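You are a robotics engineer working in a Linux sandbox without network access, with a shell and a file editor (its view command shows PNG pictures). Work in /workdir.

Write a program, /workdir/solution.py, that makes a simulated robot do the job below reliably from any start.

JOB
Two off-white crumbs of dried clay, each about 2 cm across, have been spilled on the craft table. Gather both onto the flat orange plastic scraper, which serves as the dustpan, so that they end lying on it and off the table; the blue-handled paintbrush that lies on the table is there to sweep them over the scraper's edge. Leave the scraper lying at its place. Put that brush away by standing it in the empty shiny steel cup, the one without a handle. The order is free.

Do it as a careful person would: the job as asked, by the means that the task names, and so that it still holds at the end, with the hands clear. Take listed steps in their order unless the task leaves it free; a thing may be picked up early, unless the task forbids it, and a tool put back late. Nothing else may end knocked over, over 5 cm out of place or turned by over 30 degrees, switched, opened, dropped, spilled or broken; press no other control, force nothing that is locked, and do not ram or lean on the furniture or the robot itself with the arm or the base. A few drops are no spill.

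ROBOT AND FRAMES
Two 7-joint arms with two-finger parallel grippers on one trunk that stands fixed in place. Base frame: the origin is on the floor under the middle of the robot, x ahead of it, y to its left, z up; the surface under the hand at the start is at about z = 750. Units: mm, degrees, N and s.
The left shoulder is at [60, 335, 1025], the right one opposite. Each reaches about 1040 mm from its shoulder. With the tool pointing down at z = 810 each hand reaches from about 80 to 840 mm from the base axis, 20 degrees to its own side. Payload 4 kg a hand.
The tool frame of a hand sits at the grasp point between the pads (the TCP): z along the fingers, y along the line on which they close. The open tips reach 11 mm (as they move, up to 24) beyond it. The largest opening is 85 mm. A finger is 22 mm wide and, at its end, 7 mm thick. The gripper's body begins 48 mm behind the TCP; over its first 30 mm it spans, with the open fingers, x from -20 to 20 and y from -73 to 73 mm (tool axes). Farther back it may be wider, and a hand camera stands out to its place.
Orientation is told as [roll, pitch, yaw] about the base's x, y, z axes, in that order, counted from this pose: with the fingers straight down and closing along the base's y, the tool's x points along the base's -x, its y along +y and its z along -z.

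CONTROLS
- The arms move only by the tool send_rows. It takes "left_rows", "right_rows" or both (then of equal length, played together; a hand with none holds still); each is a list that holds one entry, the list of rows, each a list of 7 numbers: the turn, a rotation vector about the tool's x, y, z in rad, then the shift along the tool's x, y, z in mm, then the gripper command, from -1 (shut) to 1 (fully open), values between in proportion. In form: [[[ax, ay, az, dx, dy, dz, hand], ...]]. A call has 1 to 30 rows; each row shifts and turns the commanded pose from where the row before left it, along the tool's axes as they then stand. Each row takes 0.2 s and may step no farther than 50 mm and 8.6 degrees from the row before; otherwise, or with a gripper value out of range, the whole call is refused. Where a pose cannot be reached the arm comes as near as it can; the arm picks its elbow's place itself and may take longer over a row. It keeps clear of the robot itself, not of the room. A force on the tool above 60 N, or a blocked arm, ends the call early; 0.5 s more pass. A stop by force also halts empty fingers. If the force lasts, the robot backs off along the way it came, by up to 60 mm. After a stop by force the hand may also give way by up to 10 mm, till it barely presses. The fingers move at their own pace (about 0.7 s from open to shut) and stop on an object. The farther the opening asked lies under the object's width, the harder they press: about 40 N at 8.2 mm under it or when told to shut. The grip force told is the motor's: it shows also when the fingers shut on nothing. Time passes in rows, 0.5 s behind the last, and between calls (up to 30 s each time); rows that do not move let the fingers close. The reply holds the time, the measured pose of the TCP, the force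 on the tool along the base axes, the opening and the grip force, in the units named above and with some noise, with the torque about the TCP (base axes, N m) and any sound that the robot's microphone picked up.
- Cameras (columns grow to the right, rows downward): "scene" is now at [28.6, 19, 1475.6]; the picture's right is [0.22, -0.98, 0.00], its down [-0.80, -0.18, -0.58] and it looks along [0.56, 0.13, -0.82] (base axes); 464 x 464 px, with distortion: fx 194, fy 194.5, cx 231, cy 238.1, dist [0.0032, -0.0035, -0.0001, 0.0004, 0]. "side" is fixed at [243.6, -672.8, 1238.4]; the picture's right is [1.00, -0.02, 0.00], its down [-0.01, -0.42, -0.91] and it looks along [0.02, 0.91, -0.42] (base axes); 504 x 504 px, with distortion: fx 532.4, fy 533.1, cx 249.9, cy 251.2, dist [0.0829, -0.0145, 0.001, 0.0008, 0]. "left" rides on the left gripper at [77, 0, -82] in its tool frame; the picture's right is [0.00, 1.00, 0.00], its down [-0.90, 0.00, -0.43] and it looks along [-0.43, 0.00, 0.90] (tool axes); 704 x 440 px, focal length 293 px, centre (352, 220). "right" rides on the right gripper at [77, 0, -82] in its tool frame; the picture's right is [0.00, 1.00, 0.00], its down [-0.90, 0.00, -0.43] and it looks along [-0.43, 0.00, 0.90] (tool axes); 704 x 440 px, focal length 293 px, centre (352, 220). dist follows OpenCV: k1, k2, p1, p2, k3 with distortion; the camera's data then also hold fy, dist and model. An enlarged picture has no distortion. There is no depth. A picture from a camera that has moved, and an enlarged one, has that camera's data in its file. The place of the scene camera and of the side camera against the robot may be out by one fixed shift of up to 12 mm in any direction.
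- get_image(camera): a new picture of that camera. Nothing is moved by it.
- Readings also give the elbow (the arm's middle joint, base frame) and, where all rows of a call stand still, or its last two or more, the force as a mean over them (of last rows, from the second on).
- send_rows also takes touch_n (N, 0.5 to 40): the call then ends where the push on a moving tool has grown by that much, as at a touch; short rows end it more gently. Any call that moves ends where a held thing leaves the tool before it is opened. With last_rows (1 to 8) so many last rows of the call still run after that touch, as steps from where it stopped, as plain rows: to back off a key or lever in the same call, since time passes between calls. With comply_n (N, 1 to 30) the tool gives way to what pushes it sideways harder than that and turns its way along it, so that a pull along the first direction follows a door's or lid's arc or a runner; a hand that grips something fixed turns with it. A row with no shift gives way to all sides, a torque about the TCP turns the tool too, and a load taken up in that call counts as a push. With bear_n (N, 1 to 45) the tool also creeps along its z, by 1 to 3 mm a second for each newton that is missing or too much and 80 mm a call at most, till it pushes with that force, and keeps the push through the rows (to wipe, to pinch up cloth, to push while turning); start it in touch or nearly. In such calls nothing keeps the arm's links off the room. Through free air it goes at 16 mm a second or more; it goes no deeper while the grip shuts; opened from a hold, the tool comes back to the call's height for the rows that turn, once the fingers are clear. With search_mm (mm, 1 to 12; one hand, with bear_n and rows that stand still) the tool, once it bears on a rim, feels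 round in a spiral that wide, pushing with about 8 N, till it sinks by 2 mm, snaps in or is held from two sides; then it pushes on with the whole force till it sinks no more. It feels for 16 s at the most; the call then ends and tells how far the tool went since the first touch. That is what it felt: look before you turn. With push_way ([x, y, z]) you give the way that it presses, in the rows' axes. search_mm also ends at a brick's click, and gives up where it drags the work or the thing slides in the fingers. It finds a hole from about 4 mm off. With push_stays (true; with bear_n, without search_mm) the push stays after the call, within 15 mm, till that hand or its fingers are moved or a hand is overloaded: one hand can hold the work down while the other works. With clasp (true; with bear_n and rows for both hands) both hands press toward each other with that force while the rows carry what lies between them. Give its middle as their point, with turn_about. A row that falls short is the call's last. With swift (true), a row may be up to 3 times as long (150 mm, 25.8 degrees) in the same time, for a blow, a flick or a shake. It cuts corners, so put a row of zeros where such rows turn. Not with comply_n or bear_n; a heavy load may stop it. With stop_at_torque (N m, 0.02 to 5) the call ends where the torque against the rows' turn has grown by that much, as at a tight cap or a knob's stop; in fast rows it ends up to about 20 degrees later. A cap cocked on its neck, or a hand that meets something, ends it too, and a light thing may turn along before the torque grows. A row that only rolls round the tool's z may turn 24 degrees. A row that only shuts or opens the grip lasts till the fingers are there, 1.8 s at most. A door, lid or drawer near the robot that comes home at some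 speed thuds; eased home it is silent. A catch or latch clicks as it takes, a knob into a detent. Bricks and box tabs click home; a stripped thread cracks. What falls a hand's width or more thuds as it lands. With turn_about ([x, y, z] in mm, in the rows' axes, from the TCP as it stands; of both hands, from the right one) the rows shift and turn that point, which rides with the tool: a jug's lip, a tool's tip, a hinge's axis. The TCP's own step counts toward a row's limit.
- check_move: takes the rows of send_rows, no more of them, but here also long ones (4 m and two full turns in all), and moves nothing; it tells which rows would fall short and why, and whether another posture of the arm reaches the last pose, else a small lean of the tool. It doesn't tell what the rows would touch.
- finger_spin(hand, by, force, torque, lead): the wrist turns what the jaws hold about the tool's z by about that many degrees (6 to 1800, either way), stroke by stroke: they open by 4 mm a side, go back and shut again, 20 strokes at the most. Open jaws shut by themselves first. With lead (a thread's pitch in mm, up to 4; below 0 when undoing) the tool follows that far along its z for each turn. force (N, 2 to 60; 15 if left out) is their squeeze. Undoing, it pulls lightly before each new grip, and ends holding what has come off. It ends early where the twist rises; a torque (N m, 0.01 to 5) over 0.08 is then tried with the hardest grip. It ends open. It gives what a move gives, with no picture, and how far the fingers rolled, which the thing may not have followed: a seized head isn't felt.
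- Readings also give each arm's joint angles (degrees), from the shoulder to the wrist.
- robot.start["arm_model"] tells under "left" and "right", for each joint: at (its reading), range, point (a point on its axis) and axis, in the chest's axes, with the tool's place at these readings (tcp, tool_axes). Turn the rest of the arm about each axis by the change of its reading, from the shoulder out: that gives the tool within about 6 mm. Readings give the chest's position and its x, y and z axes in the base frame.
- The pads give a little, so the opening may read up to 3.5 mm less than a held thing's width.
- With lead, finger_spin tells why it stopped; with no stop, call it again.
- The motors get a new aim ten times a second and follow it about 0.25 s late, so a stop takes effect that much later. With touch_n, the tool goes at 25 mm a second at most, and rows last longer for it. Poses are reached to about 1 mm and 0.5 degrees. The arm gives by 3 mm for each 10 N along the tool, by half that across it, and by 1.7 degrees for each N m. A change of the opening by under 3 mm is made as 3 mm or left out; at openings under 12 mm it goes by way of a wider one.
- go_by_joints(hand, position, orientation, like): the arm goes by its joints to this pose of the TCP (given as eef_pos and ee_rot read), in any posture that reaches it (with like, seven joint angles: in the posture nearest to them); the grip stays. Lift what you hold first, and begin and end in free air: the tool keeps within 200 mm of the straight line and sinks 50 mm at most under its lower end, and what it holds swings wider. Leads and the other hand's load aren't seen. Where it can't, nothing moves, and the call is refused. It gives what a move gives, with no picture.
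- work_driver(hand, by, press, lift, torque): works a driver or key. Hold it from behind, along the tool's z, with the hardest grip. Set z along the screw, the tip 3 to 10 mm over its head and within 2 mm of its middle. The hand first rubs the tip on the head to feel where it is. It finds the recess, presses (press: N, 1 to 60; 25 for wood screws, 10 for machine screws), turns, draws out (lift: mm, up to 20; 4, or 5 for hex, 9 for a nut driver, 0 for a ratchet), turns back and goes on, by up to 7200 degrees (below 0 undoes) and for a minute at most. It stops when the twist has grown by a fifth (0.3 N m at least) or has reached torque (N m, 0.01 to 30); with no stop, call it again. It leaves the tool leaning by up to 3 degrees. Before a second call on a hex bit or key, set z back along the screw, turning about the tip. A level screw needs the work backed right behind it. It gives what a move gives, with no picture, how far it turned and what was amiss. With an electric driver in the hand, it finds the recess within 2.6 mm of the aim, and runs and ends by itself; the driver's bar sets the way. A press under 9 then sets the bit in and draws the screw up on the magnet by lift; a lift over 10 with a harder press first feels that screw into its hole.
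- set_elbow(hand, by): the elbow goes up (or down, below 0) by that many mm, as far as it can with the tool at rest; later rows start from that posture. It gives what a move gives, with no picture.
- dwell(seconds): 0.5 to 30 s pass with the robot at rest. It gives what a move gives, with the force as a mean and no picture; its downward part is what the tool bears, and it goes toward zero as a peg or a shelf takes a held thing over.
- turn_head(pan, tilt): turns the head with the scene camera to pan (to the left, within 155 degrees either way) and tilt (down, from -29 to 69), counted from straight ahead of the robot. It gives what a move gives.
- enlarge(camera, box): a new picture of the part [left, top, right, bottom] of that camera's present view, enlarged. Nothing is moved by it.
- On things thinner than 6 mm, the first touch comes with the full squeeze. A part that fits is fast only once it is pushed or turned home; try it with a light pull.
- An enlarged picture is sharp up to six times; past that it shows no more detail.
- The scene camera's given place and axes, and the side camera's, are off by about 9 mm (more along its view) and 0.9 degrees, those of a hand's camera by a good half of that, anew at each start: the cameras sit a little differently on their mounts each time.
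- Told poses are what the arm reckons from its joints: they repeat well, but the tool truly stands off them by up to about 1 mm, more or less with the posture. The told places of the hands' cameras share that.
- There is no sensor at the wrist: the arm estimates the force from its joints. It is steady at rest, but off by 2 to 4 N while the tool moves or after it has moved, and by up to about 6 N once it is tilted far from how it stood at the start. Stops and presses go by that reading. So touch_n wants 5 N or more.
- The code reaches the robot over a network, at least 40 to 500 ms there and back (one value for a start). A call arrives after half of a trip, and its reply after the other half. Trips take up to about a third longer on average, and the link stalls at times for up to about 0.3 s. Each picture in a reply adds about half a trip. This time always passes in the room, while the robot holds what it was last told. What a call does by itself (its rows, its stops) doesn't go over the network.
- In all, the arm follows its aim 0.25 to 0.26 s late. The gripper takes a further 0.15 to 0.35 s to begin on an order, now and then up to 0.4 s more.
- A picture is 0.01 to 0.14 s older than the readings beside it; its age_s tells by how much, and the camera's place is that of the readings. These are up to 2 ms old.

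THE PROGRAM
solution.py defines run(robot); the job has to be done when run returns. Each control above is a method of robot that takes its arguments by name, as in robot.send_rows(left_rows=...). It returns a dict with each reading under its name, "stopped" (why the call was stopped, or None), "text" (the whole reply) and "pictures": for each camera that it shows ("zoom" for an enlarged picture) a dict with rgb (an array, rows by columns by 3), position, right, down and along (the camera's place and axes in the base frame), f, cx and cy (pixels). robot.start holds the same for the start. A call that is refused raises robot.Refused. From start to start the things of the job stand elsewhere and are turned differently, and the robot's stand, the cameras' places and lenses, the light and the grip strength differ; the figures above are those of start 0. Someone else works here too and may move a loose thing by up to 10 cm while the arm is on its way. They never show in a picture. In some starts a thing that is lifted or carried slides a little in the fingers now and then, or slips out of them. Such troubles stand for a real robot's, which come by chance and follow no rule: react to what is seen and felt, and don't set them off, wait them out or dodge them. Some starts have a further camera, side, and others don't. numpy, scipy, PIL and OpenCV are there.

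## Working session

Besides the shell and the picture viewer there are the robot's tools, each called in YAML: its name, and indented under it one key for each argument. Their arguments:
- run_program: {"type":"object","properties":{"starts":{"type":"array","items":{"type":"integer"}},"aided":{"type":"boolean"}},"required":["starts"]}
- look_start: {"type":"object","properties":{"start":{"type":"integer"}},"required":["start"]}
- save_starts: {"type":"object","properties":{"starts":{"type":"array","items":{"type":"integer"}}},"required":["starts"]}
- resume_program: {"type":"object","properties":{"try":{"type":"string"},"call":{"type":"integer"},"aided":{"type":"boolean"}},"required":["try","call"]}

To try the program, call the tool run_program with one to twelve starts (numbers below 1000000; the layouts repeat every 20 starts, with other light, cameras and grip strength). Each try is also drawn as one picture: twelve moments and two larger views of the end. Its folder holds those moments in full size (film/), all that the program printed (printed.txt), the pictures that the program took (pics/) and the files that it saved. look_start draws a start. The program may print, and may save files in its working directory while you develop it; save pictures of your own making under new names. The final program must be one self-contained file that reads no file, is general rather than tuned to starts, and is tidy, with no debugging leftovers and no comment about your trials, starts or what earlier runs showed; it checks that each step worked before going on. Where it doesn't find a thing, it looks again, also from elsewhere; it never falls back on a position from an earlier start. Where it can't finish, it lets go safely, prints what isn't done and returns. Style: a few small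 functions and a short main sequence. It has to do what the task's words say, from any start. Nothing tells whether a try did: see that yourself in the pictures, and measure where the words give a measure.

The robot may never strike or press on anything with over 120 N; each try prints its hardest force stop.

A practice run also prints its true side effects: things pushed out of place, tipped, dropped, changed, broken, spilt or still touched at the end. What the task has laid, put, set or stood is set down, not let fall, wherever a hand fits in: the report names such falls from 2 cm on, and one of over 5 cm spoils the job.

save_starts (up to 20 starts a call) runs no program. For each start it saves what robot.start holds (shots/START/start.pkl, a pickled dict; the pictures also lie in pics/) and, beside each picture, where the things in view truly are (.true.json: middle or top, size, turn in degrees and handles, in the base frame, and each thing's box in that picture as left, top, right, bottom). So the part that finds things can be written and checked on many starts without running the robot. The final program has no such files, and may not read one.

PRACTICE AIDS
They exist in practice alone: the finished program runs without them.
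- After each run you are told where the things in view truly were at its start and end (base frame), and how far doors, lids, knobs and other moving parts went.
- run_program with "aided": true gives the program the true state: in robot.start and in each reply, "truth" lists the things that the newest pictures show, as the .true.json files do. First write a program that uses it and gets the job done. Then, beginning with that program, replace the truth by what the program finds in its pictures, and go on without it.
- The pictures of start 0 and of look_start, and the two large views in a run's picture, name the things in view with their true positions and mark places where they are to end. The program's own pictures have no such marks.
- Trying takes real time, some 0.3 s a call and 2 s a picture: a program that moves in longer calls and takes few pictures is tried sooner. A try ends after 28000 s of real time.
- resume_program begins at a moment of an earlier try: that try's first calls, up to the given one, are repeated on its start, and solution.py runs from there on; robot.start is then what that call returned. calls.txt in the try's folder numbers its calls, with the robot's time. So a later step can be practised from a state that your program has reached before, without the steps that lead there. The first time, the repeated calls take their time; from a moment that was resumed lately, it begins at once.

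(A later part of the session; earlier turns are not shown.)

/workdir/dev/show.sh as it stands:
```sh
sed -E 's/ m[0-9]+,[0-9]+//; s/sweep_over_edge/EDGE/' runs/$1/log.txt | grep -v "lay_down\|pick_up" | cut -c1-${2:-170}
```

```bash
cd /workdir; cat dev/sim3.out; sh dev/show.sh 027_start215 110 | sed -E 's/ [0-9]+,-?[0-9]+>[0-9]+,-?[0-9]+//' | grep -v VARIANT | sed -n '1,32p;56,62p'; echo; sh dev/show.sh 027_start237 130 | sed -E 's/ [0-9]+,-?[0-9]+>[0-9]+,-?[0-9]+//' | grep -v VARIANT | head -42
```

```text
182 190 soft 0 slides 37 swaps 3 roll35 22
207 False 0.6s no hand can take the
216 False 0.2s <r -34,-20>(l 63/0)[l]..E156../30../30../30../30../30../30../30../30../30../30../30../30../30
272 False 0.2s (l 63/0)[l]..E325./30./-30./30./30./30./30./30./30./30./30./30./30./30./30./30./30./30./30./30./30./30./30./30./30./30./30./30
317 False 2.1s there is no clear wa
324 False 44.9s (r 63/0)[r]..E77.there is no clear wa
329 False 0.3s (r 63/0)[r]..E115/35../-30../-30./-30./-30./-30./-30./-30./-30./-30./-30./-30./-30./-30./-30./-30./-30./-30./-30./-30./-30./-30./-30./-30./-30./-30
339 False 2.2s there is no clear wa
374 False 2.4s <l -6,69>no hand can take the

real	18m10.848s
user	26m28.018s
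sys	3m41.246s
 37 #13 survey True (-341,-16) (-113,-131)
 82 #40 sweep l s-1 r0  (-341,-16) (-109,-86)
 92 #48 sweep l s-1 r30  (-339,-15) (-25,-2)
 99 #51 EDGE c134 l s1 r-35  (-341,-15) (-29,2)
126 #69 EDGE c105 l s1 r-35  (-344,-14) (19,7)
159 #98 sweep l s1 r-30  (-342,-12) (48,2)
170 #106 sweep l s1 r0  (-229,-1) (48,2)
182 #114 sweep l s-1 r0  (-141,45) (48,2)
194 #122 sweep l s1 r-30  (-72,15) (48,2)
202 #130 sweep l s1 r-30  (-25,3) (46,3)
228 #148 EDGE c110 l s1 r-35  (9,-4) (45,2)
237 #153 look_for [0, 1]  (1,-1) (49,2)
271 #179 EDGE c120 l s1 r-35  (9,-4) (50,2)
280 #184 look_for [0, 1]  (1,-1) (49,2)
290 #189 EDGE c118 l s1 r-35  (9,-4) (49,1)
300 #194 look_for [0, 1]  (1,-1) (50,2)
310 #199 EDGE c116 l s1 r-35  (9,-4) (49,1)
320 #204 look_for [0, 1]  (1,-1) (49,2)
373 #238 EDGE c116 l s1 r-35  (8,-3) (49,2)
382 #243 look_for [0, 1]  (1,-1) (50,2)
392 #248 EDGE c119 l s1 r-35  (8,-4) (49,2)
401 #253 look_for [0, 1]  (1,-1) (50,2)
411 #258 EDGE c117 l s1 r-35  (9,-4) (50,2)
420 #263 look_for [0, 1]  (1,-1) (49,1)
431 #268 EDGE c117 l s1 r-35  (10,-4) (49,1)
439 #273 look_for [0, 1]  (1,-1) (49,2)
493 #307 EDGE c117 l s1 r-35  (9,-4) (50,1)
502 #312 look_for [0, 1]  (1,-1) (49,2)
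512 #317 EDGE c117 l s1 r-35  (9,-4) (49,2)
521 #322 look_for [0, 1]  (1,-2) (49,1)
532 #327 EDGE c121 l s1 r-35  (8,-4) (49,1)
540 #332 look_for [0, 1]  (1,-1) (49,2)
923 #547 look_for [0, 1]  (1,-1) (49,2)
958 #573 EDGE c119 l s1 r-35  (9,-4) (49,1)
966 #578 look_for [0, 1]  (1,-1) (49,2)
997 #591 EDGE c116 l s1 r-35  (9,-4) (50,2)
1007 #596 look_for [0, 1]  (1,-1) (50,2)
1018 #601 EDGE c116 l s1 r-35  (9,-4) (49,1)
1026 #606 look_for [0, 1]  (1,-1) (49,2)

 40 #13 survey True (-45,14) (-163,-186)
 84 #36 sweep r s1 r0  (-21,3) (-161,-187)
117 #54 EDGE c339 r s1 r-35  (20,4) (-165,-183)
152 #78 sweep r s-1 r0  (23,3) (-166,-189)
165 #86 sweep r s1 r0  (50,-2) (-164,-184)
178 #94 sweep r s1 r30  (50,-2) (-120,-115)
192 #102 sweep r s-1 r0  (50,-2) (-110,-88)
206 #110 sweep r s1 r0  (48,-1) (-28,-1)
221 #118 sweep r s1 r0  (48,-1) (-74,6)
221 #118 plan !! there is no clear way from a crumb to its place on the scraper
302 #150 look_for [1]  (-74,5) (48,-1)
302 #150 survey True (-74,5) (48,-1)
314 #158 sweep r s1 r0  (-23,2) (49,-1)
346 #176 EDGE c352 r s1 r-35  (-20,4) (42,3)
385 #205 sweep r s-1 r0  (-59,35) (42,3)
394 #213 sweep r s1 r0  (-24,-1) (42,3)
427 #231 EDGE c356 r s1 r-35  (-20,-4) (42,3)
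465 #260 sweep r s-1 r0  (-64,13) (46,2)
465 #260 plan !! there is no clear way from a crumb to its place on the scraper
514 #279 look_for [1]  (-64,11) (46,3)
514 #279 survey True (-64,11) (46,3)
514 #279 plan !! there is no clear way from a crumb to its place on the scraper
595 #310 look_for [1]  (-63,11) (46,3)
595 #310 survey True (-63,11) (46,3)
595 #310 plan !! there is no clear way from a crumb to its place on the scraper
644 #328 look_for [1]  (-63,11) (46,3)
644 #328 survey True (-63,11) (46,3)
644 #328 plan !! there is no clear way from a crumb to its place on the scraper
725 #359 look_for [1]  (-63,12) (46,3)
725 #359 survey True (-63,12) (46,3)
725 #359 plan !! there is no clear way from a crumb to its place on the scraper
775 #377 look_for [1]  (-64,11) (46,3)
775 #377 survey True (-64,11) (46,3)
775 #377 plan !! there is no clear way from a crumb to its place on the scraper
856 #408 look_for [1]  (-64,11) (46,3)
856 #408 survey True (-64,11) (46,3)
856 #408 plan !! there is no clear way from a crumb to its place on the scraper
893 #426 stand_brush r True 
902 #430 end; elbow off 259
```

```bash
cd /workdir && cat dev/a_base.py && cat dev/c_plan.py
```

```text
"""Sweep two clay crumbs onto the scraper with the paintbrush, then stand the brush in the cup.

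One hand sweeps with the side of the brush's head and looks through its own camera before and after
every stroke. The other hand pins the scraper while a crumb goes over its edge.
Lengths are in mm and angles in degrees; points are in the base frame unless said otherwise.
"""
from collections import namedtuple
from itertools import cycle, islice

import cv2
import numpy as np
from scipy.ndimage import grey_closing
from scipy.optimize import least_squares
from scipy.sparse.csgraph import dijkstra
from scipy.spatial.transform import Rotation

TABLE = 750.0
UP = np.array([0.0, 0.0, 1.0])

# The things of the job.
CUP_TOP, CUP_RADIUS = TABLE + 90, 41.0
BRUSH_LENGTH, HEAD_LENGTH, BRISTLE_LENGTH, BRUSH_RADIUS = 175.0, 40.0, 15.0, 4.0
CRUMB_TOP, CRUMB_RADIUS = TABLE + 15, 10.0
CLUTTER_TOP = TABLE + 125
# The scraper's half width at each depth behind its edge.
SCRAPER = np.array([(0, 23.7), (4, 23.7), (13.5, 19.1), (26.5, 8.8), (40.5, 7.2), (74, 9.4),
                    (92.5, 7.6), (97, 0)])

# The robot. Balls are (x, y, z, radius) in tool axes; posts are (x, y, radius, top).
TOOL_DOWN = np.diag([-1.0, 1.0, -1.0])
UPPER_ARM, FOREARM, WRIST_BACK, ARM_RADIUS = 420.0, 314.0, 309.5, 70.0
SHORTEST_SPAN, LONGEST_SPAN = 262.0, 708.0    # from the shoulder to the wrist
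HAND_BALLS = np.array([(0, 0, 11, 13), (0, 16, -10, 15), (0, -16, -10, 15), (0, 34, -32, 18),
                       (0, -34, -32, 18), (0, 48, -52, 20), (0, -48, -52, 20), (0, 0, -80, 42),
                       (0, 0, -130, 46), (0, 0, -185, 48), (0, 0, -245, 50), (0, 0, -305, 58),
                       (80, 0, -97, 26), (-50, 0, -100, 28), (70, 0, -165, 34)], float)
ROBOT_POSTS = [(60, 335, 82, 1500), (60, -335, 82, 1500), (0, 0, 55, 1500)]
# The points of an open finger that a hand's camera shows innermost and topmost.
FINGER_CORNERS = np.array([(-7.0, 42.6, 11.0), (9.3, 46.0, 10.0)])


class Trouble(Exception):
    """A step did not work out."""


class OutOfReach(Trouble):
    """A move was not made, since the arm cannot make it."""


# ---------------------------------------------------------------- geometry

def wrap(degrees):
    return (degrees + 180.0) % 360.0 - 180.0


def bearing(vector):
    return np.degrees(np.arctan2(vector[..., 1], vector[..., 0]))


def way(degrees):
    angle = np.radians(degrees)
    return np.stack([np.cos(angle), np.sin(angle), np.zeros_like(angle)], axis=-1)


def at_height(points, z):
    return points + np.multiply.outer(z - points[..., 2], UP)


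def gap(a, b):
    return np.linalg.norm(a[..., :2] - b[..., :2], axis=-1)


def off_line(points, start, end):
    """Distance, seen from above, from points to the line between start and end."""
    line, offset = (end - start)[..., :2], (points - start)[..., :2]
    part = np.clip((offset * line).sum(-1) / np.maximum((line * line).sum(-1), 1e-6), 0, 1)
    return np.linalg.norm(offset - part[..., None] * line, axis=-1)


def angle_between(a, b):
    return np.degrees(np.arctan2(np.linalg.norm(np.cross(a, b), axis=-1), (a * b).sum(-1)))


def plane(xs, ys, z):
    return np.stack(np.broadcast_arrays(xs[:, None], ys[None, :], z), axis=-1)


def combinations(*choices):
    return [column.ravel() for column in np.meshgrid(*choices, indexing="ij")]


def turn(axis, degrees):
    return Rotation.from_rotvec(np.radians(degrees)[..., None] * axis).as_matrix()


def attitude(heading, tilt=0.0):
    """Tool axes with the camera's side toward heading and the fingers tilted that way."""
    return turn(UP, heading + 180.0) @ turn((0, 1, 0), tilt) @ TOOL_DOWN


def placed(position, axes, points):
    """Base-frame places of points given in tool axes, for one pose or many."""
    return position[..., None, :] + points[:, :3] @ np.swapaxes(axes, -1, -2)


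def apart(first, second):
    """The least gap between two sets of balls."""
    offsets = first[..., :, None, :3] - second[..., None, :, :3]
    gaps = np.linalg.norm(offsets, axis=-1) - first[..., :, None, 3] - second[..., None, :, 3]
    return gaps.min(axis=(-1, -2))


def fingertip(axes):
    """The point of the shut fingertips that meets a table first (tool axes)."""
    return np.array([10.0, 6.5, 0.0]) * np.tanh(-9 * axes[..., 2, :]) + 24.0 * UP


class Pose:
    """A place on the table with a heading; depth runs along the heading, side to its left."""

    def __init__(self, point, heading):
        self.point, self.heading = at_height(point, TABLE), float(heading)

    def at(self, depth, side=0.0, height=0.0):
        return (self.point + np.multiply.outer(depth, way(self.heading))
                + np.multiply.outer(side, way(self.heading + 90)) + height * UP)

    def shifted(self, shift):
        return Pose(self.point + shift, self.heading)

    def local(self, points):
        offset = points - self.point
        return offset @ way(self.heading), offset @ way(self.heading + 90)


def scraper_margin(scraper, points):
    """How far points lie inside the scraper's outline; below zero outside it."""
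    depth, side = scraper.local(points)
    slant = np.where((depth > 4) & (depth < 27), 0.82, 1.0)
    inward = slant * (np.interp(depth, *SCRAPER.T) - np.abs(side))
    ends = np.minimum(depth, SCRAPER[-1, 0] - depth)
    return np.where((inward < 0) & (ends < 0), -np.hypot(inward, ends), np.minimum(inward, ends))


# ---------------------------------------------------------------- planning

SLOPE = 7.0         # of the brush while it sweeps
CONTACT = 21.0      # how far behind its tip the brush meets a crumb
TIP_CONTACT = 9.0   # the same where there is no room for that
SWEEP_HEIGHT = 7.5  # of the brush's axis there
TOUCH = 12.0        # from the brush's axis to the middle of a crumb that it pushes
LEAD = 8.0          # how far behind a crumb the brush is lowered
HOVER = 26.0        # how far it is raised between strokes
STROKE = 125.0      # the longest stroke
AT_EDGE = -9.5      # depth of a crumb that lies against the scraper's edge
# From there the brush rises as it goes on, which rolls the crumb over the edge: (way, height).
RAMP_START, RAMP_END = (4.0, -3.0), (28.0, -0.5)
LANDING = 17.0      # depth at which it comes to rest
NECK = 41.0         # depth at which the first crumb is out of the second one's way
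PIN_DEPTH = 83.0    # where the other hand presses on the scraper
SAFE_MARGIN = 4.5   # a crumb's middle lies at least so far inside the scraper's outline
LEAN = 20.0         # of the brush in the cup
SWAP_COST = 500.0   # of passing the brush to the other hand, in mm of sweeping

# A hold is the side to which the brush points, the hand's roll about it, and the place of contact.
Stroke = namedtuple("Stroke", "arm crumb goal hold")
Entry = namedtuple("Entry", "cost stroke pinner position axes")
Slide = namedtuple("Slide", "cost arm position axes shift")


class Grip:
    """How the brush lies between the fingers: how far its tip stands out, and at what angle."""

    def __init__(self, reach, angle):
        axes = attitude(0.0, angle)
        self.reach, self.angle = reach, angle
        self.pinch = fingertip(axes) + (BRUSH_RADIUS - 1) * axes[2]
        points = self.point(np.array([3.0, 11, 20, 30, 42, 85, 102, 120, 137, 154, 171]))
        self.balls = np.vstack([HAND_BALLS, np.insert(points, 3, BRUSH_RADIUS, axis=1)])

    def point(self, back):
        """Points on the brush's axis, so far behind its tip (tool axes)."""
        return self.pinch + np.multiply.outer(self.reach - back, way(self.angle)[[0, 2, 1]])

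    def pose(self, points, back, heading, slope=0.0, roll=0.0):
        """The tool pose that brings a point of the brush to points, its tip sloping down that way."""
        level = attitude(heading, self.angle - slope)
        axes = turn(level @ (self.point(0) - self.point(1)), roll) @ level
        return points - (axes @ self.point(back)[..., None])[..., 0], axes

    def lying(self, tips, heading):
        """The tool pose for a brush that lies on the table."""
        return self.pose(at_height(tips, TABLE + BRUSH_RADIUS), 0.0, heading)


GRIP = Grip(63.0, 0.0)


def hovering(position, axes):
    """A tool position drawn back along the fingers, from which the brush hides no crumb beside it."""
    return position - HOVER * axes[..., 2]


def squeeze(clearance, wanted=8.0):
    """The cost of passing so close to something; endless where it would be touched."""
    return np.where(clearance < 0, np.inf, 3 * np.maximum(wanted - clearance, 0) ** 2)


def hold_cost(hold):
    return 2.0 * np.abs(hold[1]) + 25.0 * (CONTACT - hold[2])


def crumb_post(crumb):
    return *crumb[:2], CRUMB_RADIUS, CRUMB_TOP - 3


def post_gap(post, starts, ends, radii):
    """The least gap between an upright post and balls on level ways."""
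    x, y, radius, top = post
    beside = off_line(np.array([x, y, 0.0]), starts, ends) - radius
    return (np.maximum(beside, starts[..., 2] - top) - radii).min(axis=-1)


class Scene:
    """What is known of the table and of the things on it."""

    def __init__(self, table, cup, scraper, brush, crumbs):
        self.table, self.cup, self.scraper, self.brush, self.crumbs = table, cup, scraper, brush, crumbs

    def margins(self):
        return scraper_margin(self.scraper, np.array(self.crumbs))

    def is_aboard(self, crumb):
        return scraper_margin(self.scraper, crumb) > 0.5 and self.scraper.local(crumb)[0] > 3

    def loose_crumbs(self):
        return [crumb for crumb in self.crumbs if not self.is_aboard(crumb)]

    def move_scraper(self, pose):
        """Takes note that the scraper lies elsewhere now, with what is on it."""
        self.crumbs = [pose.at(*self.scraper.local(crumb)) if self.is_aboard(crumb) else crumb
                       for crumb in self.crumbs]
        self.scraper = pose

    def open_table(self, view, points):
        """Whether points lie on the clear part of the table, and in sight."""
        return ((points[..., 0] > self.table.front + 2) & (self.table.room(points) > 6)
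                & (np.abs(points[..., 1]) < 465) & ~behind_cup(view, self.cup, points))

    def clearance(self, starts, ends, radii, crumbs):
        """The least gap between balls on level ways and all that stands on the table."""
        posts = [(*self.cup[:2], CUP_RADIUS + 3, CUP_TOP + 3), *ROBOT_POSTS, *map(crumb_post, crumbs)]
        room = np.min([self.table.room(p) for p in (starts, (starts + ends) / 2, ends)], axis=0)
        gaps = (np.maximum(room, starts[..., 2] - CLUTTER_TOP) - radii).min(axis=-1)
        return np.min([gaps, *(post_gap(post, starts, ends, radii) for post in posts)], axis=0)

    def move_cost(self, arm, first, last, axes, balls, crumbs):
        """The cost of a level move of the tool, by its reach and by what it comes near."""
        starts, ends = placed(first, axes, balls), placed(last, axes, balls)
        strain = np.maximum(arm.strain(first, axes), arm.strain(last, axes))
        return strain + squeeze(self.clearance(starts, ends, balls[:, 3], crumbs))

    def stroke_poses(self, starts, goals, hold):
        """First and last position, and the axes, of the tool as it pushes crumbs to goals."""
        (side, roll, contact), heading = hold, bearing(goals - starts)
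        first, last = starts - (TOUCH + LEAD) * way(heading), goals - TOUCH * way(heading)
        enters = (self.scraper.local(starts)[0] < 3) & (scraper_margin(self.scraper, goals) > 0)
        height = TABLE + SWEEP_HEIGHT + 1.5 * (self.passes_scraper(starts, goals, hold) & ~enters)
        position, axes = GRIP.pose(at_height(first, height), contact, heading + 90 * side, SLOPE, roll)
        return position, position + at_height(last - first, 0.0), axes

    def passes_scraper(self, starts, goals, hold):
        """Whether the brush's head goes over the scraper in a stroke."""
        heading = bearing(goals - starts)
        line = np.linspace(starts - (TOUCH + LEAD) * way(heading), goals - TOUCH * way(heading), 6)
        tips = line + np.asarray(hold[2])[..., None] * way(heading + 90 * hold[0])
        return scraper_margin(self.scraper, np.concatenate([line, tips])).max(axis=0) > -7

    def stroke_cost(self, arm, starts, goals, hold, other):
        """The other crumb must not be touched; the brush may at worst sweep it along the table."""
        first, last, axes = self.stroke_poses(starts, goals, hold)
        lowered, ended = placed(first, axes, GRIP.balls), placed(last, axes, GRIP.balls)
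        crumb = [at_height(p, TABLE + 7)[:, None] for p in (starts + 0.3 * (goals - starts), goals)]
        landing, passing = (squeeze(post_gap(crumb_post(other), lowered, ends, GRIP.balls[:, 3]) + 1, 6.0)
                            for ends in (lowered, ended))
        return (self.move_cost(arm, first, last, axes, GRIP.balls, []) + hold_cost(hold)
                + self.move_cost(arm, hovering(first, axes), hovering(last, axes), axes, HAND_BALLS, []) / 4
                + squeeze(post_gap(crumb_post(other), lowered[:, :3], ended[:, :3], HAND_BALLS[:3, 3]), 0.0)
                + squeeze(self.clearance(*crumb, CRUMB_RADIUS - 5, [other]), 11.0)
                + landing + np.minimum(passing, np.inf if self.is_aboard(other) else 900)
                + 20 * self.passes_scraper(starts, goals, hold))

    def best_strokes(self, arm, starts, goals, other):
        """For each push the cost of the best way to hold the brush, and that hold."""
        holds = np.column_stack(combinations([1, -1], [0.0, 30.0, -30.0], [CONTACT, TIP_CONTACT]))
        costs = np.full((len(holds), len(starts)), np.inf)
        for index in np.argsort(hold_cost(holds.T), kind="stable"):
            open_ = costs.min(axis=0) > hold_cost(holds[index]) + 1
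            if open_.any():
                costs[index, open_] = self.stroke_cost(arm, starts[open_], goals[open_], holds[index], other)
        return costs.min(axis=0), holds[costs.argmin(axis=0)]

    def drag_cost(self, starts, goals):
        """The cost of a crumb's way past the scraper and along the table's front edge."""
        points = starts + np.linspace(0, 1, 9)[1:, None, None] * (goals - starts)
        cost = 0.0
        for room, wanted in ((lambda p: -scraper_margin(self.scraper, p), 16.0),
                             (lambda p: p[..., 0] - self.table.front, 19.0)):
            needed = np.minimum(room(starts) + 0.25 * gap(points, starts), np.clip(room(goals), 15, wanted))
            cost = cost + squeeze((room(points) - needed).min(axis=0) + 1, 10.0) / 3
        return cost

    def entry_goals(self, starts):
        """Where strokes over the edge aim from these places, and how far that is off the middle."""
        depth, side = self.scraper.local(starts)
        miss = np.maximum(np.abs(side) - 0.15 * (LANDING - depth), 0)
        goals = self.scraper.at(LANDING + 0 * depth, miss * np.sign(side))
        return goals, np.where((depth > -55) & (depth < 3), miss, np.inf)

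    def pin_spot(self):
        return self.scraper.at(PIN_DEPTH, 0, 2)
< truncated lines 323-339 >
... default=None)

    def can_shift(self, points, radii, shift, crumbs):
        """Whether a flat thing, given as balls, can be slid so far over the table."""
        before, during = (self.clearance(points, ends, radii, crumbs) for ends in (points, points + shift))
        return (during > min(before - 1, 0)
                and (points + shift)[:, 0].min() > min(self.table.front + 20, points[:, 0].min()) - 1)

    def plan_shift(self, arms, holder, shift):
        """The slide, if there is one, that shifts the scraper so far with what lies on it."""
        loose = self.loose_crumbs() + ([] if holder else list(self.brush.at(np.linspace(0, BRUSH_LENGTH, 10))))
        depths, sides = np.array([(6.0, 12), (6, -12), (25, 0), (45, 0), (65, 0), (88, 0)]).T
        if not self.can_shift(self.scraper.at(depths, sides), 12.0, shift, loose):
            return None
        return self.plan_slide(arms, holder, self.pin_spot(), self.scraper.heading, shift)

    def plan_entry(self, arm, pinner, other, crumb=None):
        """The best way over the edge for a crumb where it lies, or else from the best place."""
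        *holds, depths = combinations([1, -1], [0.0, 18.0, -18.0, 35.0, -35.0], [CONTACT], [-22.0, -15.0])
        starts = self.scraper.at(depths) if crumb is None else crumb + 0 * way(depths)
        goals, misses = self.entry_goals(starts)
        costs = self.stroke_cost(arm, starts, goals, holds, other) + 8 * (22 + depths)
        costs[misses > 2] = np.inf
        first, last, axes = self.stroke_poses(starts, goals, holds)
        pin_costs, pins, pin_axes = self.finger_poses(pinner, self.pin_spot(), self.scraper.heading)
        approach = [pins, pins + 60 * UP, *np.linspace(pins + 120 * UP, pinner.rest, 6)[:3]]
        pinning, *coming = (pinner.body(place, pin_axes, HAND_BALLS) for place in approach)
        best = Entry(np.inf, Stroke(arm, self.scraper.at(-22), None, None), None, None, None)
        for i in np.argsort(costs):
            if not costs[i] < best.cost or not len(pins):
                break
            places = last[i], hovering(last[i], axes[i]), hovering(first[i], axes[i])
            done, lifted, waiting = (arm.body(place, axes[i], GRIP.balls) for place in places)
            gaps = [apart(pinning, done), apart(pinning, lifted), *(apart(c, waiting) for c in coming)]
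            totals = costs[i] + pin_costs + squeeze(np.min(gaps, axis=0) - 6, 30.0) / 10
            j = totals.argmin()
            if totals[j] < best.cost:
                stroke = Stroke(arm, starts[i], goals[i], np.array(holds)[:, i])
                best = Entry(totals[j], stroke, pinner, pins[j], pin_axes[j])
        return best

    def is_free(self, places):
        """Whether a crumb could be left at these places."""
        return ((self.table.room(places) > 18) & (scraper_margin(self.scraper, places) < -18)
                & (places[:, 0] > self.table.front + 18))

    def waypoints(self, crumb):
        """Free places round a crumb, and between it and the scraper's edge."""
        grid = plane(np.arange(self.table.front + 24, 700, 36.0), np.arange(-468.0, 469, 36.0), TABLE)
        grid, edge = grid.reshape(-1, 3), self.scraper.point
        beside = self.scraper.at(*combinations([-26.0, -44.0], [-48.0, 48.0]))
        grid = np.vstack([beside, grid[gap(grid, crumb) + gap(grid, edge) < gap(crumb, edge) + 190],
                          at_height(crumb, TABLE) + 30 * way(np.arange(0.0, 360, 20))])
        return grid[self.is_free(grid) & (gap(grid, crumb) > 18)]

    def plan_way(self, holder, crumb, entries, other):
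        """The first stroke of the cheapest way, if any, to where one of the two arms' entries starts."""
        nodes = np.vstack([at_height(crumb, TABLE), *[e.stroke.crumb for e in entries], self.waypoints(crumb)])
        arms, count, lengths = [e.stroke.arm for e in entries], len(nodes), gap(nodes[:, None], nodes)
        tails, heads = np.nonzero((lengths < STROKE) & (lengths > 3) & (np.arange(count) > 0))
        base = 50 + lengths[tails, heads] + self.drag_cost(nodes[tails], nodes[heads])
        tails, heads, base = (values[np.isfinite(base)] for values in (tails, heads, base))
        strokes = [self.best_strokes(arm, nodes[tails], nodes[heads], other) for arm in arms]
        graph = SWAP_COST * np.roll(np.eye(2 * count), count, axis=0)
        for layer, (costs, _) in enumerate(strokes):
            graph[layer * count + tails, layer * count + heads] = np.nan_to_num(base + costs, posinf=0)
        sources = [layer * count for layer, arm in enumerate(arms) if holder in (arm, None)]
        distances, before, _ = dijkstra(graph, indices=sources, return_predecessors=True, min_only=True)
        ends = [1, count + 2]
        totals = distances[ends] + [entry.cost for entry in entries]
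        if not np.isfinite(totals.min()):
            return None
        node = ends[totals.argmin()]
        while before[node] % count:
            node = before[node]
        layer, head = divmod(node, count)
        index = np.flatnonzero((tails == 0) & (heads == head))[0]
        return Stroke(arms[layer], crumb, nodes[head], strokes[layer][1][index])

    def lies_well(self, crumb, other):
        """Whether a crumb is safely on the scraper, and far enough in if the other has yet to follow."""
        depth, margin = self.scraper.local(crumb)[0], scraper_margin(self.scraper, crumb)
        return margin > SAFE_MARGIN if self.is_aboard(other) else margin > SAFE_MARGIN - 1 and depth > NECK - 6

    def single_stroke(self, arms, holder, crumb, other, goals, base):
        """The best stroke, if there is one, to any of some goals that have costs of their own."""
        options = []
        for arm in arms:
            costs, holds = self.best_strokes(arm, np.broadcast_to(crumb, goals.shape), goals, other)
            costs += base + SWAP_COST * (holder not in (arm, None))
            i = costs.argmin()
            options.append((costs[i], Stroke(arm, crumb, goals[i], holds[i])))
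        cost, stroke = min(options, key=lambda option: option[0])
        return stroke if np.isfinite(cost) else None

    def plan_nudge(self, arms, holder, crumb, other):
        """A short stroke that takes a crumb on the scraper to where it lies well."""
        depths, sides = combinations(np.arange(9.0, 62, 2), [-8.0, -4.0, 0.0, 4.0, 8.0])
        goals = self.scraper.at(depths, sides)
        passed = crumb + np.linspace(0.3, 1, 5)[:, None, None] * (goals - crumb)
        base = 2 * gap(crumb, goals) if self.is_aboard(other) else 4 * np.abs(depths - NECK) + 150 * (depths < NECK)
        base += 3 * squeeze(scraper_margin(self.scraper, goals) - 6.5, 4.0)
        base += squeeze(scraper_margin(self.scraper, passed).min(axis=0) + 3, 11.0)
        base[gap(crumb, goals) < 3] = np.inf
        return self.single_stroke(arms, holder, crumb, other, goals, base)

    def plan_sweep(self, arms, holder, crumb, other, dearest=800):
        """The next stroke or entry for a crumb on the table."""
        pairs = sorted((arms, arms[::-1]), key=lambda pair: pair[0] is not holder)
        entries = [self.plan_entry(*pair, other) for pair in pairs]
        least = min(entry.cost for entry in entries)
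        if least > dearest:
            return None
        for pair in pairs:
            entry = self.plan_entry(*pair, other, crumb)
            if entry.cost < least + SWAP_COST / 2:
                return entry
        return self.plan_way(holder, crumb, entries, other)

    def plan_parting(self, arms, holder, crumb, other):
        """A stroke that takes a crumb away from the other one and from the scraper, if it crowds them."""
        def room(places):
            return np.minimum(gap(places, other), -scraper_margin(self.scraper, places))

        lengths, headings = combinations([30.0, 50.0, 75.0], np.arange(0.0, 360, 15))
        goals = at_height(crumb, TABLE) + lengths[:, None] * way(headings)
        base = lengths + self.drag_cost(crumb, goals) + squeeze(room(goals) - room(crumb) - 12, 25.0)
        base[~self.is_free(goals) | (room(crumb) > 45)] = np.inf
        return self.single_stroke(arms, holder, crumb, other, goals, base)

    def plan_room(self, arms, holder, crumb, other):
        """The shortest slide of the scraper after which a crumb can be swept onto it."""
        turns = sorted(np.arange(-150.0, 181, 30), key=abs)
        for dearest, length, turned in zip(*combinations([200, 600], [40.0, 70.0, 110.0, 150.0], turns)):
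            shift = length * way(self.scraper.heading + turned)
            after = Scene(self.table, self.cup, self.scraper, self.brush, [crumb, other])
            after.move_scraper(self.scraper.shifted(shift))
            slide = self.plan_shift(arms, holder, shift)
            if slide and after.plan_sweep(arms, holder, *after.crumbs, dearest):
                return slide
        return None

    def plan(self, arms, holder):
        """The next stroke, entry or slide; None once both crumbs lie well on the scraper."""
        near, far = sorted(self.crumbs, key=lambda crumb: gap(crumb, self.scraper.at(-22)))
        both = (near, far), (far, near)
        loose = [pair for pair in both if not self.is_aboard(pair[0])]
        astray = [pair for pair in both if self.is_aboard(pair[0]) and not self.lies_well(*pair)]
        if not loose and not astray:
            return None
        for planner, pairs in ((self.plan_parting, astray and loose), (self.plan_nudge, astray),
                               (self.plan_sweep, loose), (self.plan_parting, loose), (self.plan_room, loose)):
            for crumb, other in pairs:
                action = planner(arms, holder, crumb, other)
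                if action:
                    return action
        raise Trouble("there is no clear way from a crumb to its place on the scraper")

    def pick_cost(self, arm, grip, tips, headings):
        """The cost of taking up, or laying down, a brush whose tip lies there."""
        position, axes = grip.lying(tips, headings)
        return (self.move_cost(arm, position, position, axes, HAND_BALLS + (0, 0, 0, 3), self.crumbs)
                + arm.strain(at_height(position, TABLE + 150), axes)
                + 500 * (scraper_margin(self.scraper, position) > -20))

    def plan_pick(self, arm):
        """Which hand takes the brush, if any can, and how: best that one, in the working grip."""
        tip, heading = self.brush.at(BRUSH_LENGTH), self.brush.heading
        if self.pick_cost(arm, GRIP, tip, heading) < 400:
            return arm, GRIP
        options = [(hand, Grip(reach, angle)) for hand in (arm, arm.partner)
                   for reach in (63.0, 87.0, 115.0, 140.0) for angle in (0.0, 20.0, -20.0)]
        costs = [self.pick_cost(hand, grip, tip, heading) + abs(grip.reach - 87) + 3 * abs(grip.angle)
                 for hand, grip in options]
        return options[int(np.argmin(costs))] if np.isfinite(min(costs)) else None

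    def plan_freeing(self, arms):
        """A push from the side that takes the brush out to where a hand fits round it."""
        points, middle = self.brush.at(np.linspace(0, BRUSH_LENGTH, 10)), self.brush.at(0.55 * BRUSH_LENGTH)
        for length, side in zip(*combinations([25.0, 50.0, 80.0], [90.0, -90.0])):
            heading = self.brush.heading + side
            shift = length * way(heading)
            after = Scene(self.table, self.cup, self.scraper, self.brush.shifted(shift), self.crumbs)
            if (self.can_shift(points, BRUSH_RADIUS, shift, self.crumbs) and after.plan_pick(arms[0])
                    and scraper_margin(self.scraper, points + shift).max() < -8):
                slide = self.plan_slide(arms, None, middle - 22 * way(heading), heading, shift + 18 * way(heading))
                if slide:
                    return slide
        raise Trouble("no hand can take the brush where it lies")

    def plan_rest(self, giver, grip, taker):
        """A clear place where one hand can lay the brush down and one can take it up anew."""
        xs, ys, headings = combinations(np.arange(self.table.front + 50, 650, 30.0),
                                        np.arange(-330.0, 331, 30.0), np.arange(0.0, 360, 30))
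        middles = np.column_stack([xs, ys, np.full(len(xs), TABLE + BRUSH_RADIUS)])
        line = middles[:, None] + np.linspace(-0.5, 0.5, 12)[:, None] * BRUSH_LENGTH * way(headings)[:, None]
        room = np.min([self.clearance(line, line, BRUSH_RADIUS, self.crumbs),
                       -scraper_margin(self.scraper, line).max(axis=1),
                       line[..., 0].min(axis=1) - self.table.front - 15], axis=0)
        costs = (squeeze(room - 18, 40.0) / 10 + gap(middles, giver.position)
                 + 0.5 * np.abs(wrap(headings - bearing(giver.axes[:, 0])))
                 + self.pick_cost(giver, grip, line[:, -1], headings)
                 + 3 * self.pick_cost(taker, GRIP, line[:, -1], headings))
        best = costs.argmin()
        if not np.isfinite(costs[best]):
            raise Trouble("there is no clear place to lay the brush down")
        return Pose(line[best, 0], headings[best])

    def plan_stand(self, arm):
        """The cost and the tool pose of standing the brush in the cup, leaning on its rim."""
        headings = np.arange(0.0, 360, 15)
        feet = at_height(self.cup, TABLE + 4) + 2.0 * way(headings)
        positions, axes = GRIP.pose(feet, BRUSH_LENGTH, headings, LEAN - 90)
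        drawn = positions - 50 * axes[..., 2]
        costs = (self.move_cost(arm, positions, at_height(drawn, positions[:, 2]), axes, HAND_BALLS[1:], [])
                 + arm.strain(drawn + 110 * UP, axes) + arm.strain(positions + 110 * UP, axes)
                 + 2 * np.abs(arm.twist(positions, axes)))
        for tilt in range(15, 75, 10):
            costs += squeeze(arm.bend(positions + 110 * UP, attitude(headings, tilt)) - 12, 20.0) / 3
        best = costs.argmin()
        return costs[best], positions[best], axes[best]


def read_scene(views, table, brush_lies):
    """The scene that a set of views from above shows."""
    cups = pooled([cup for view in views for cup in see_cups(view)], 14)
    scrapers = [found for view in views for found in see_scrapers(view) if found[0] > 0.72]
    brushes = [found for view in views for found in see_brushes(view)]
    if not cups or cups[0][0] < 0.7 or not scrapers or (brush_lies and not brushes):
        raise Trouble("the cup, the scraper or the brush is not to be seen")
    cup, scraper, brush = cups[0][1], strongest(scrapers), strongest(brushes)
    scene = Scene(table or Table(views, cup, brush, scraper), cup, scraper, brush, [])
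    crumbs = pooled([(strength - 0.68, point) for view in views for strength, point
                     in see_crumbs(view, lambda grid: scene.open_table(view, grid), 0.74)], 10)
    if len(crumbs) < 2:
        raise Trouble("a crumb is not to be seen")
    scene.crumbs = [point for _, point in crumbs[:2]]
    return scene
```

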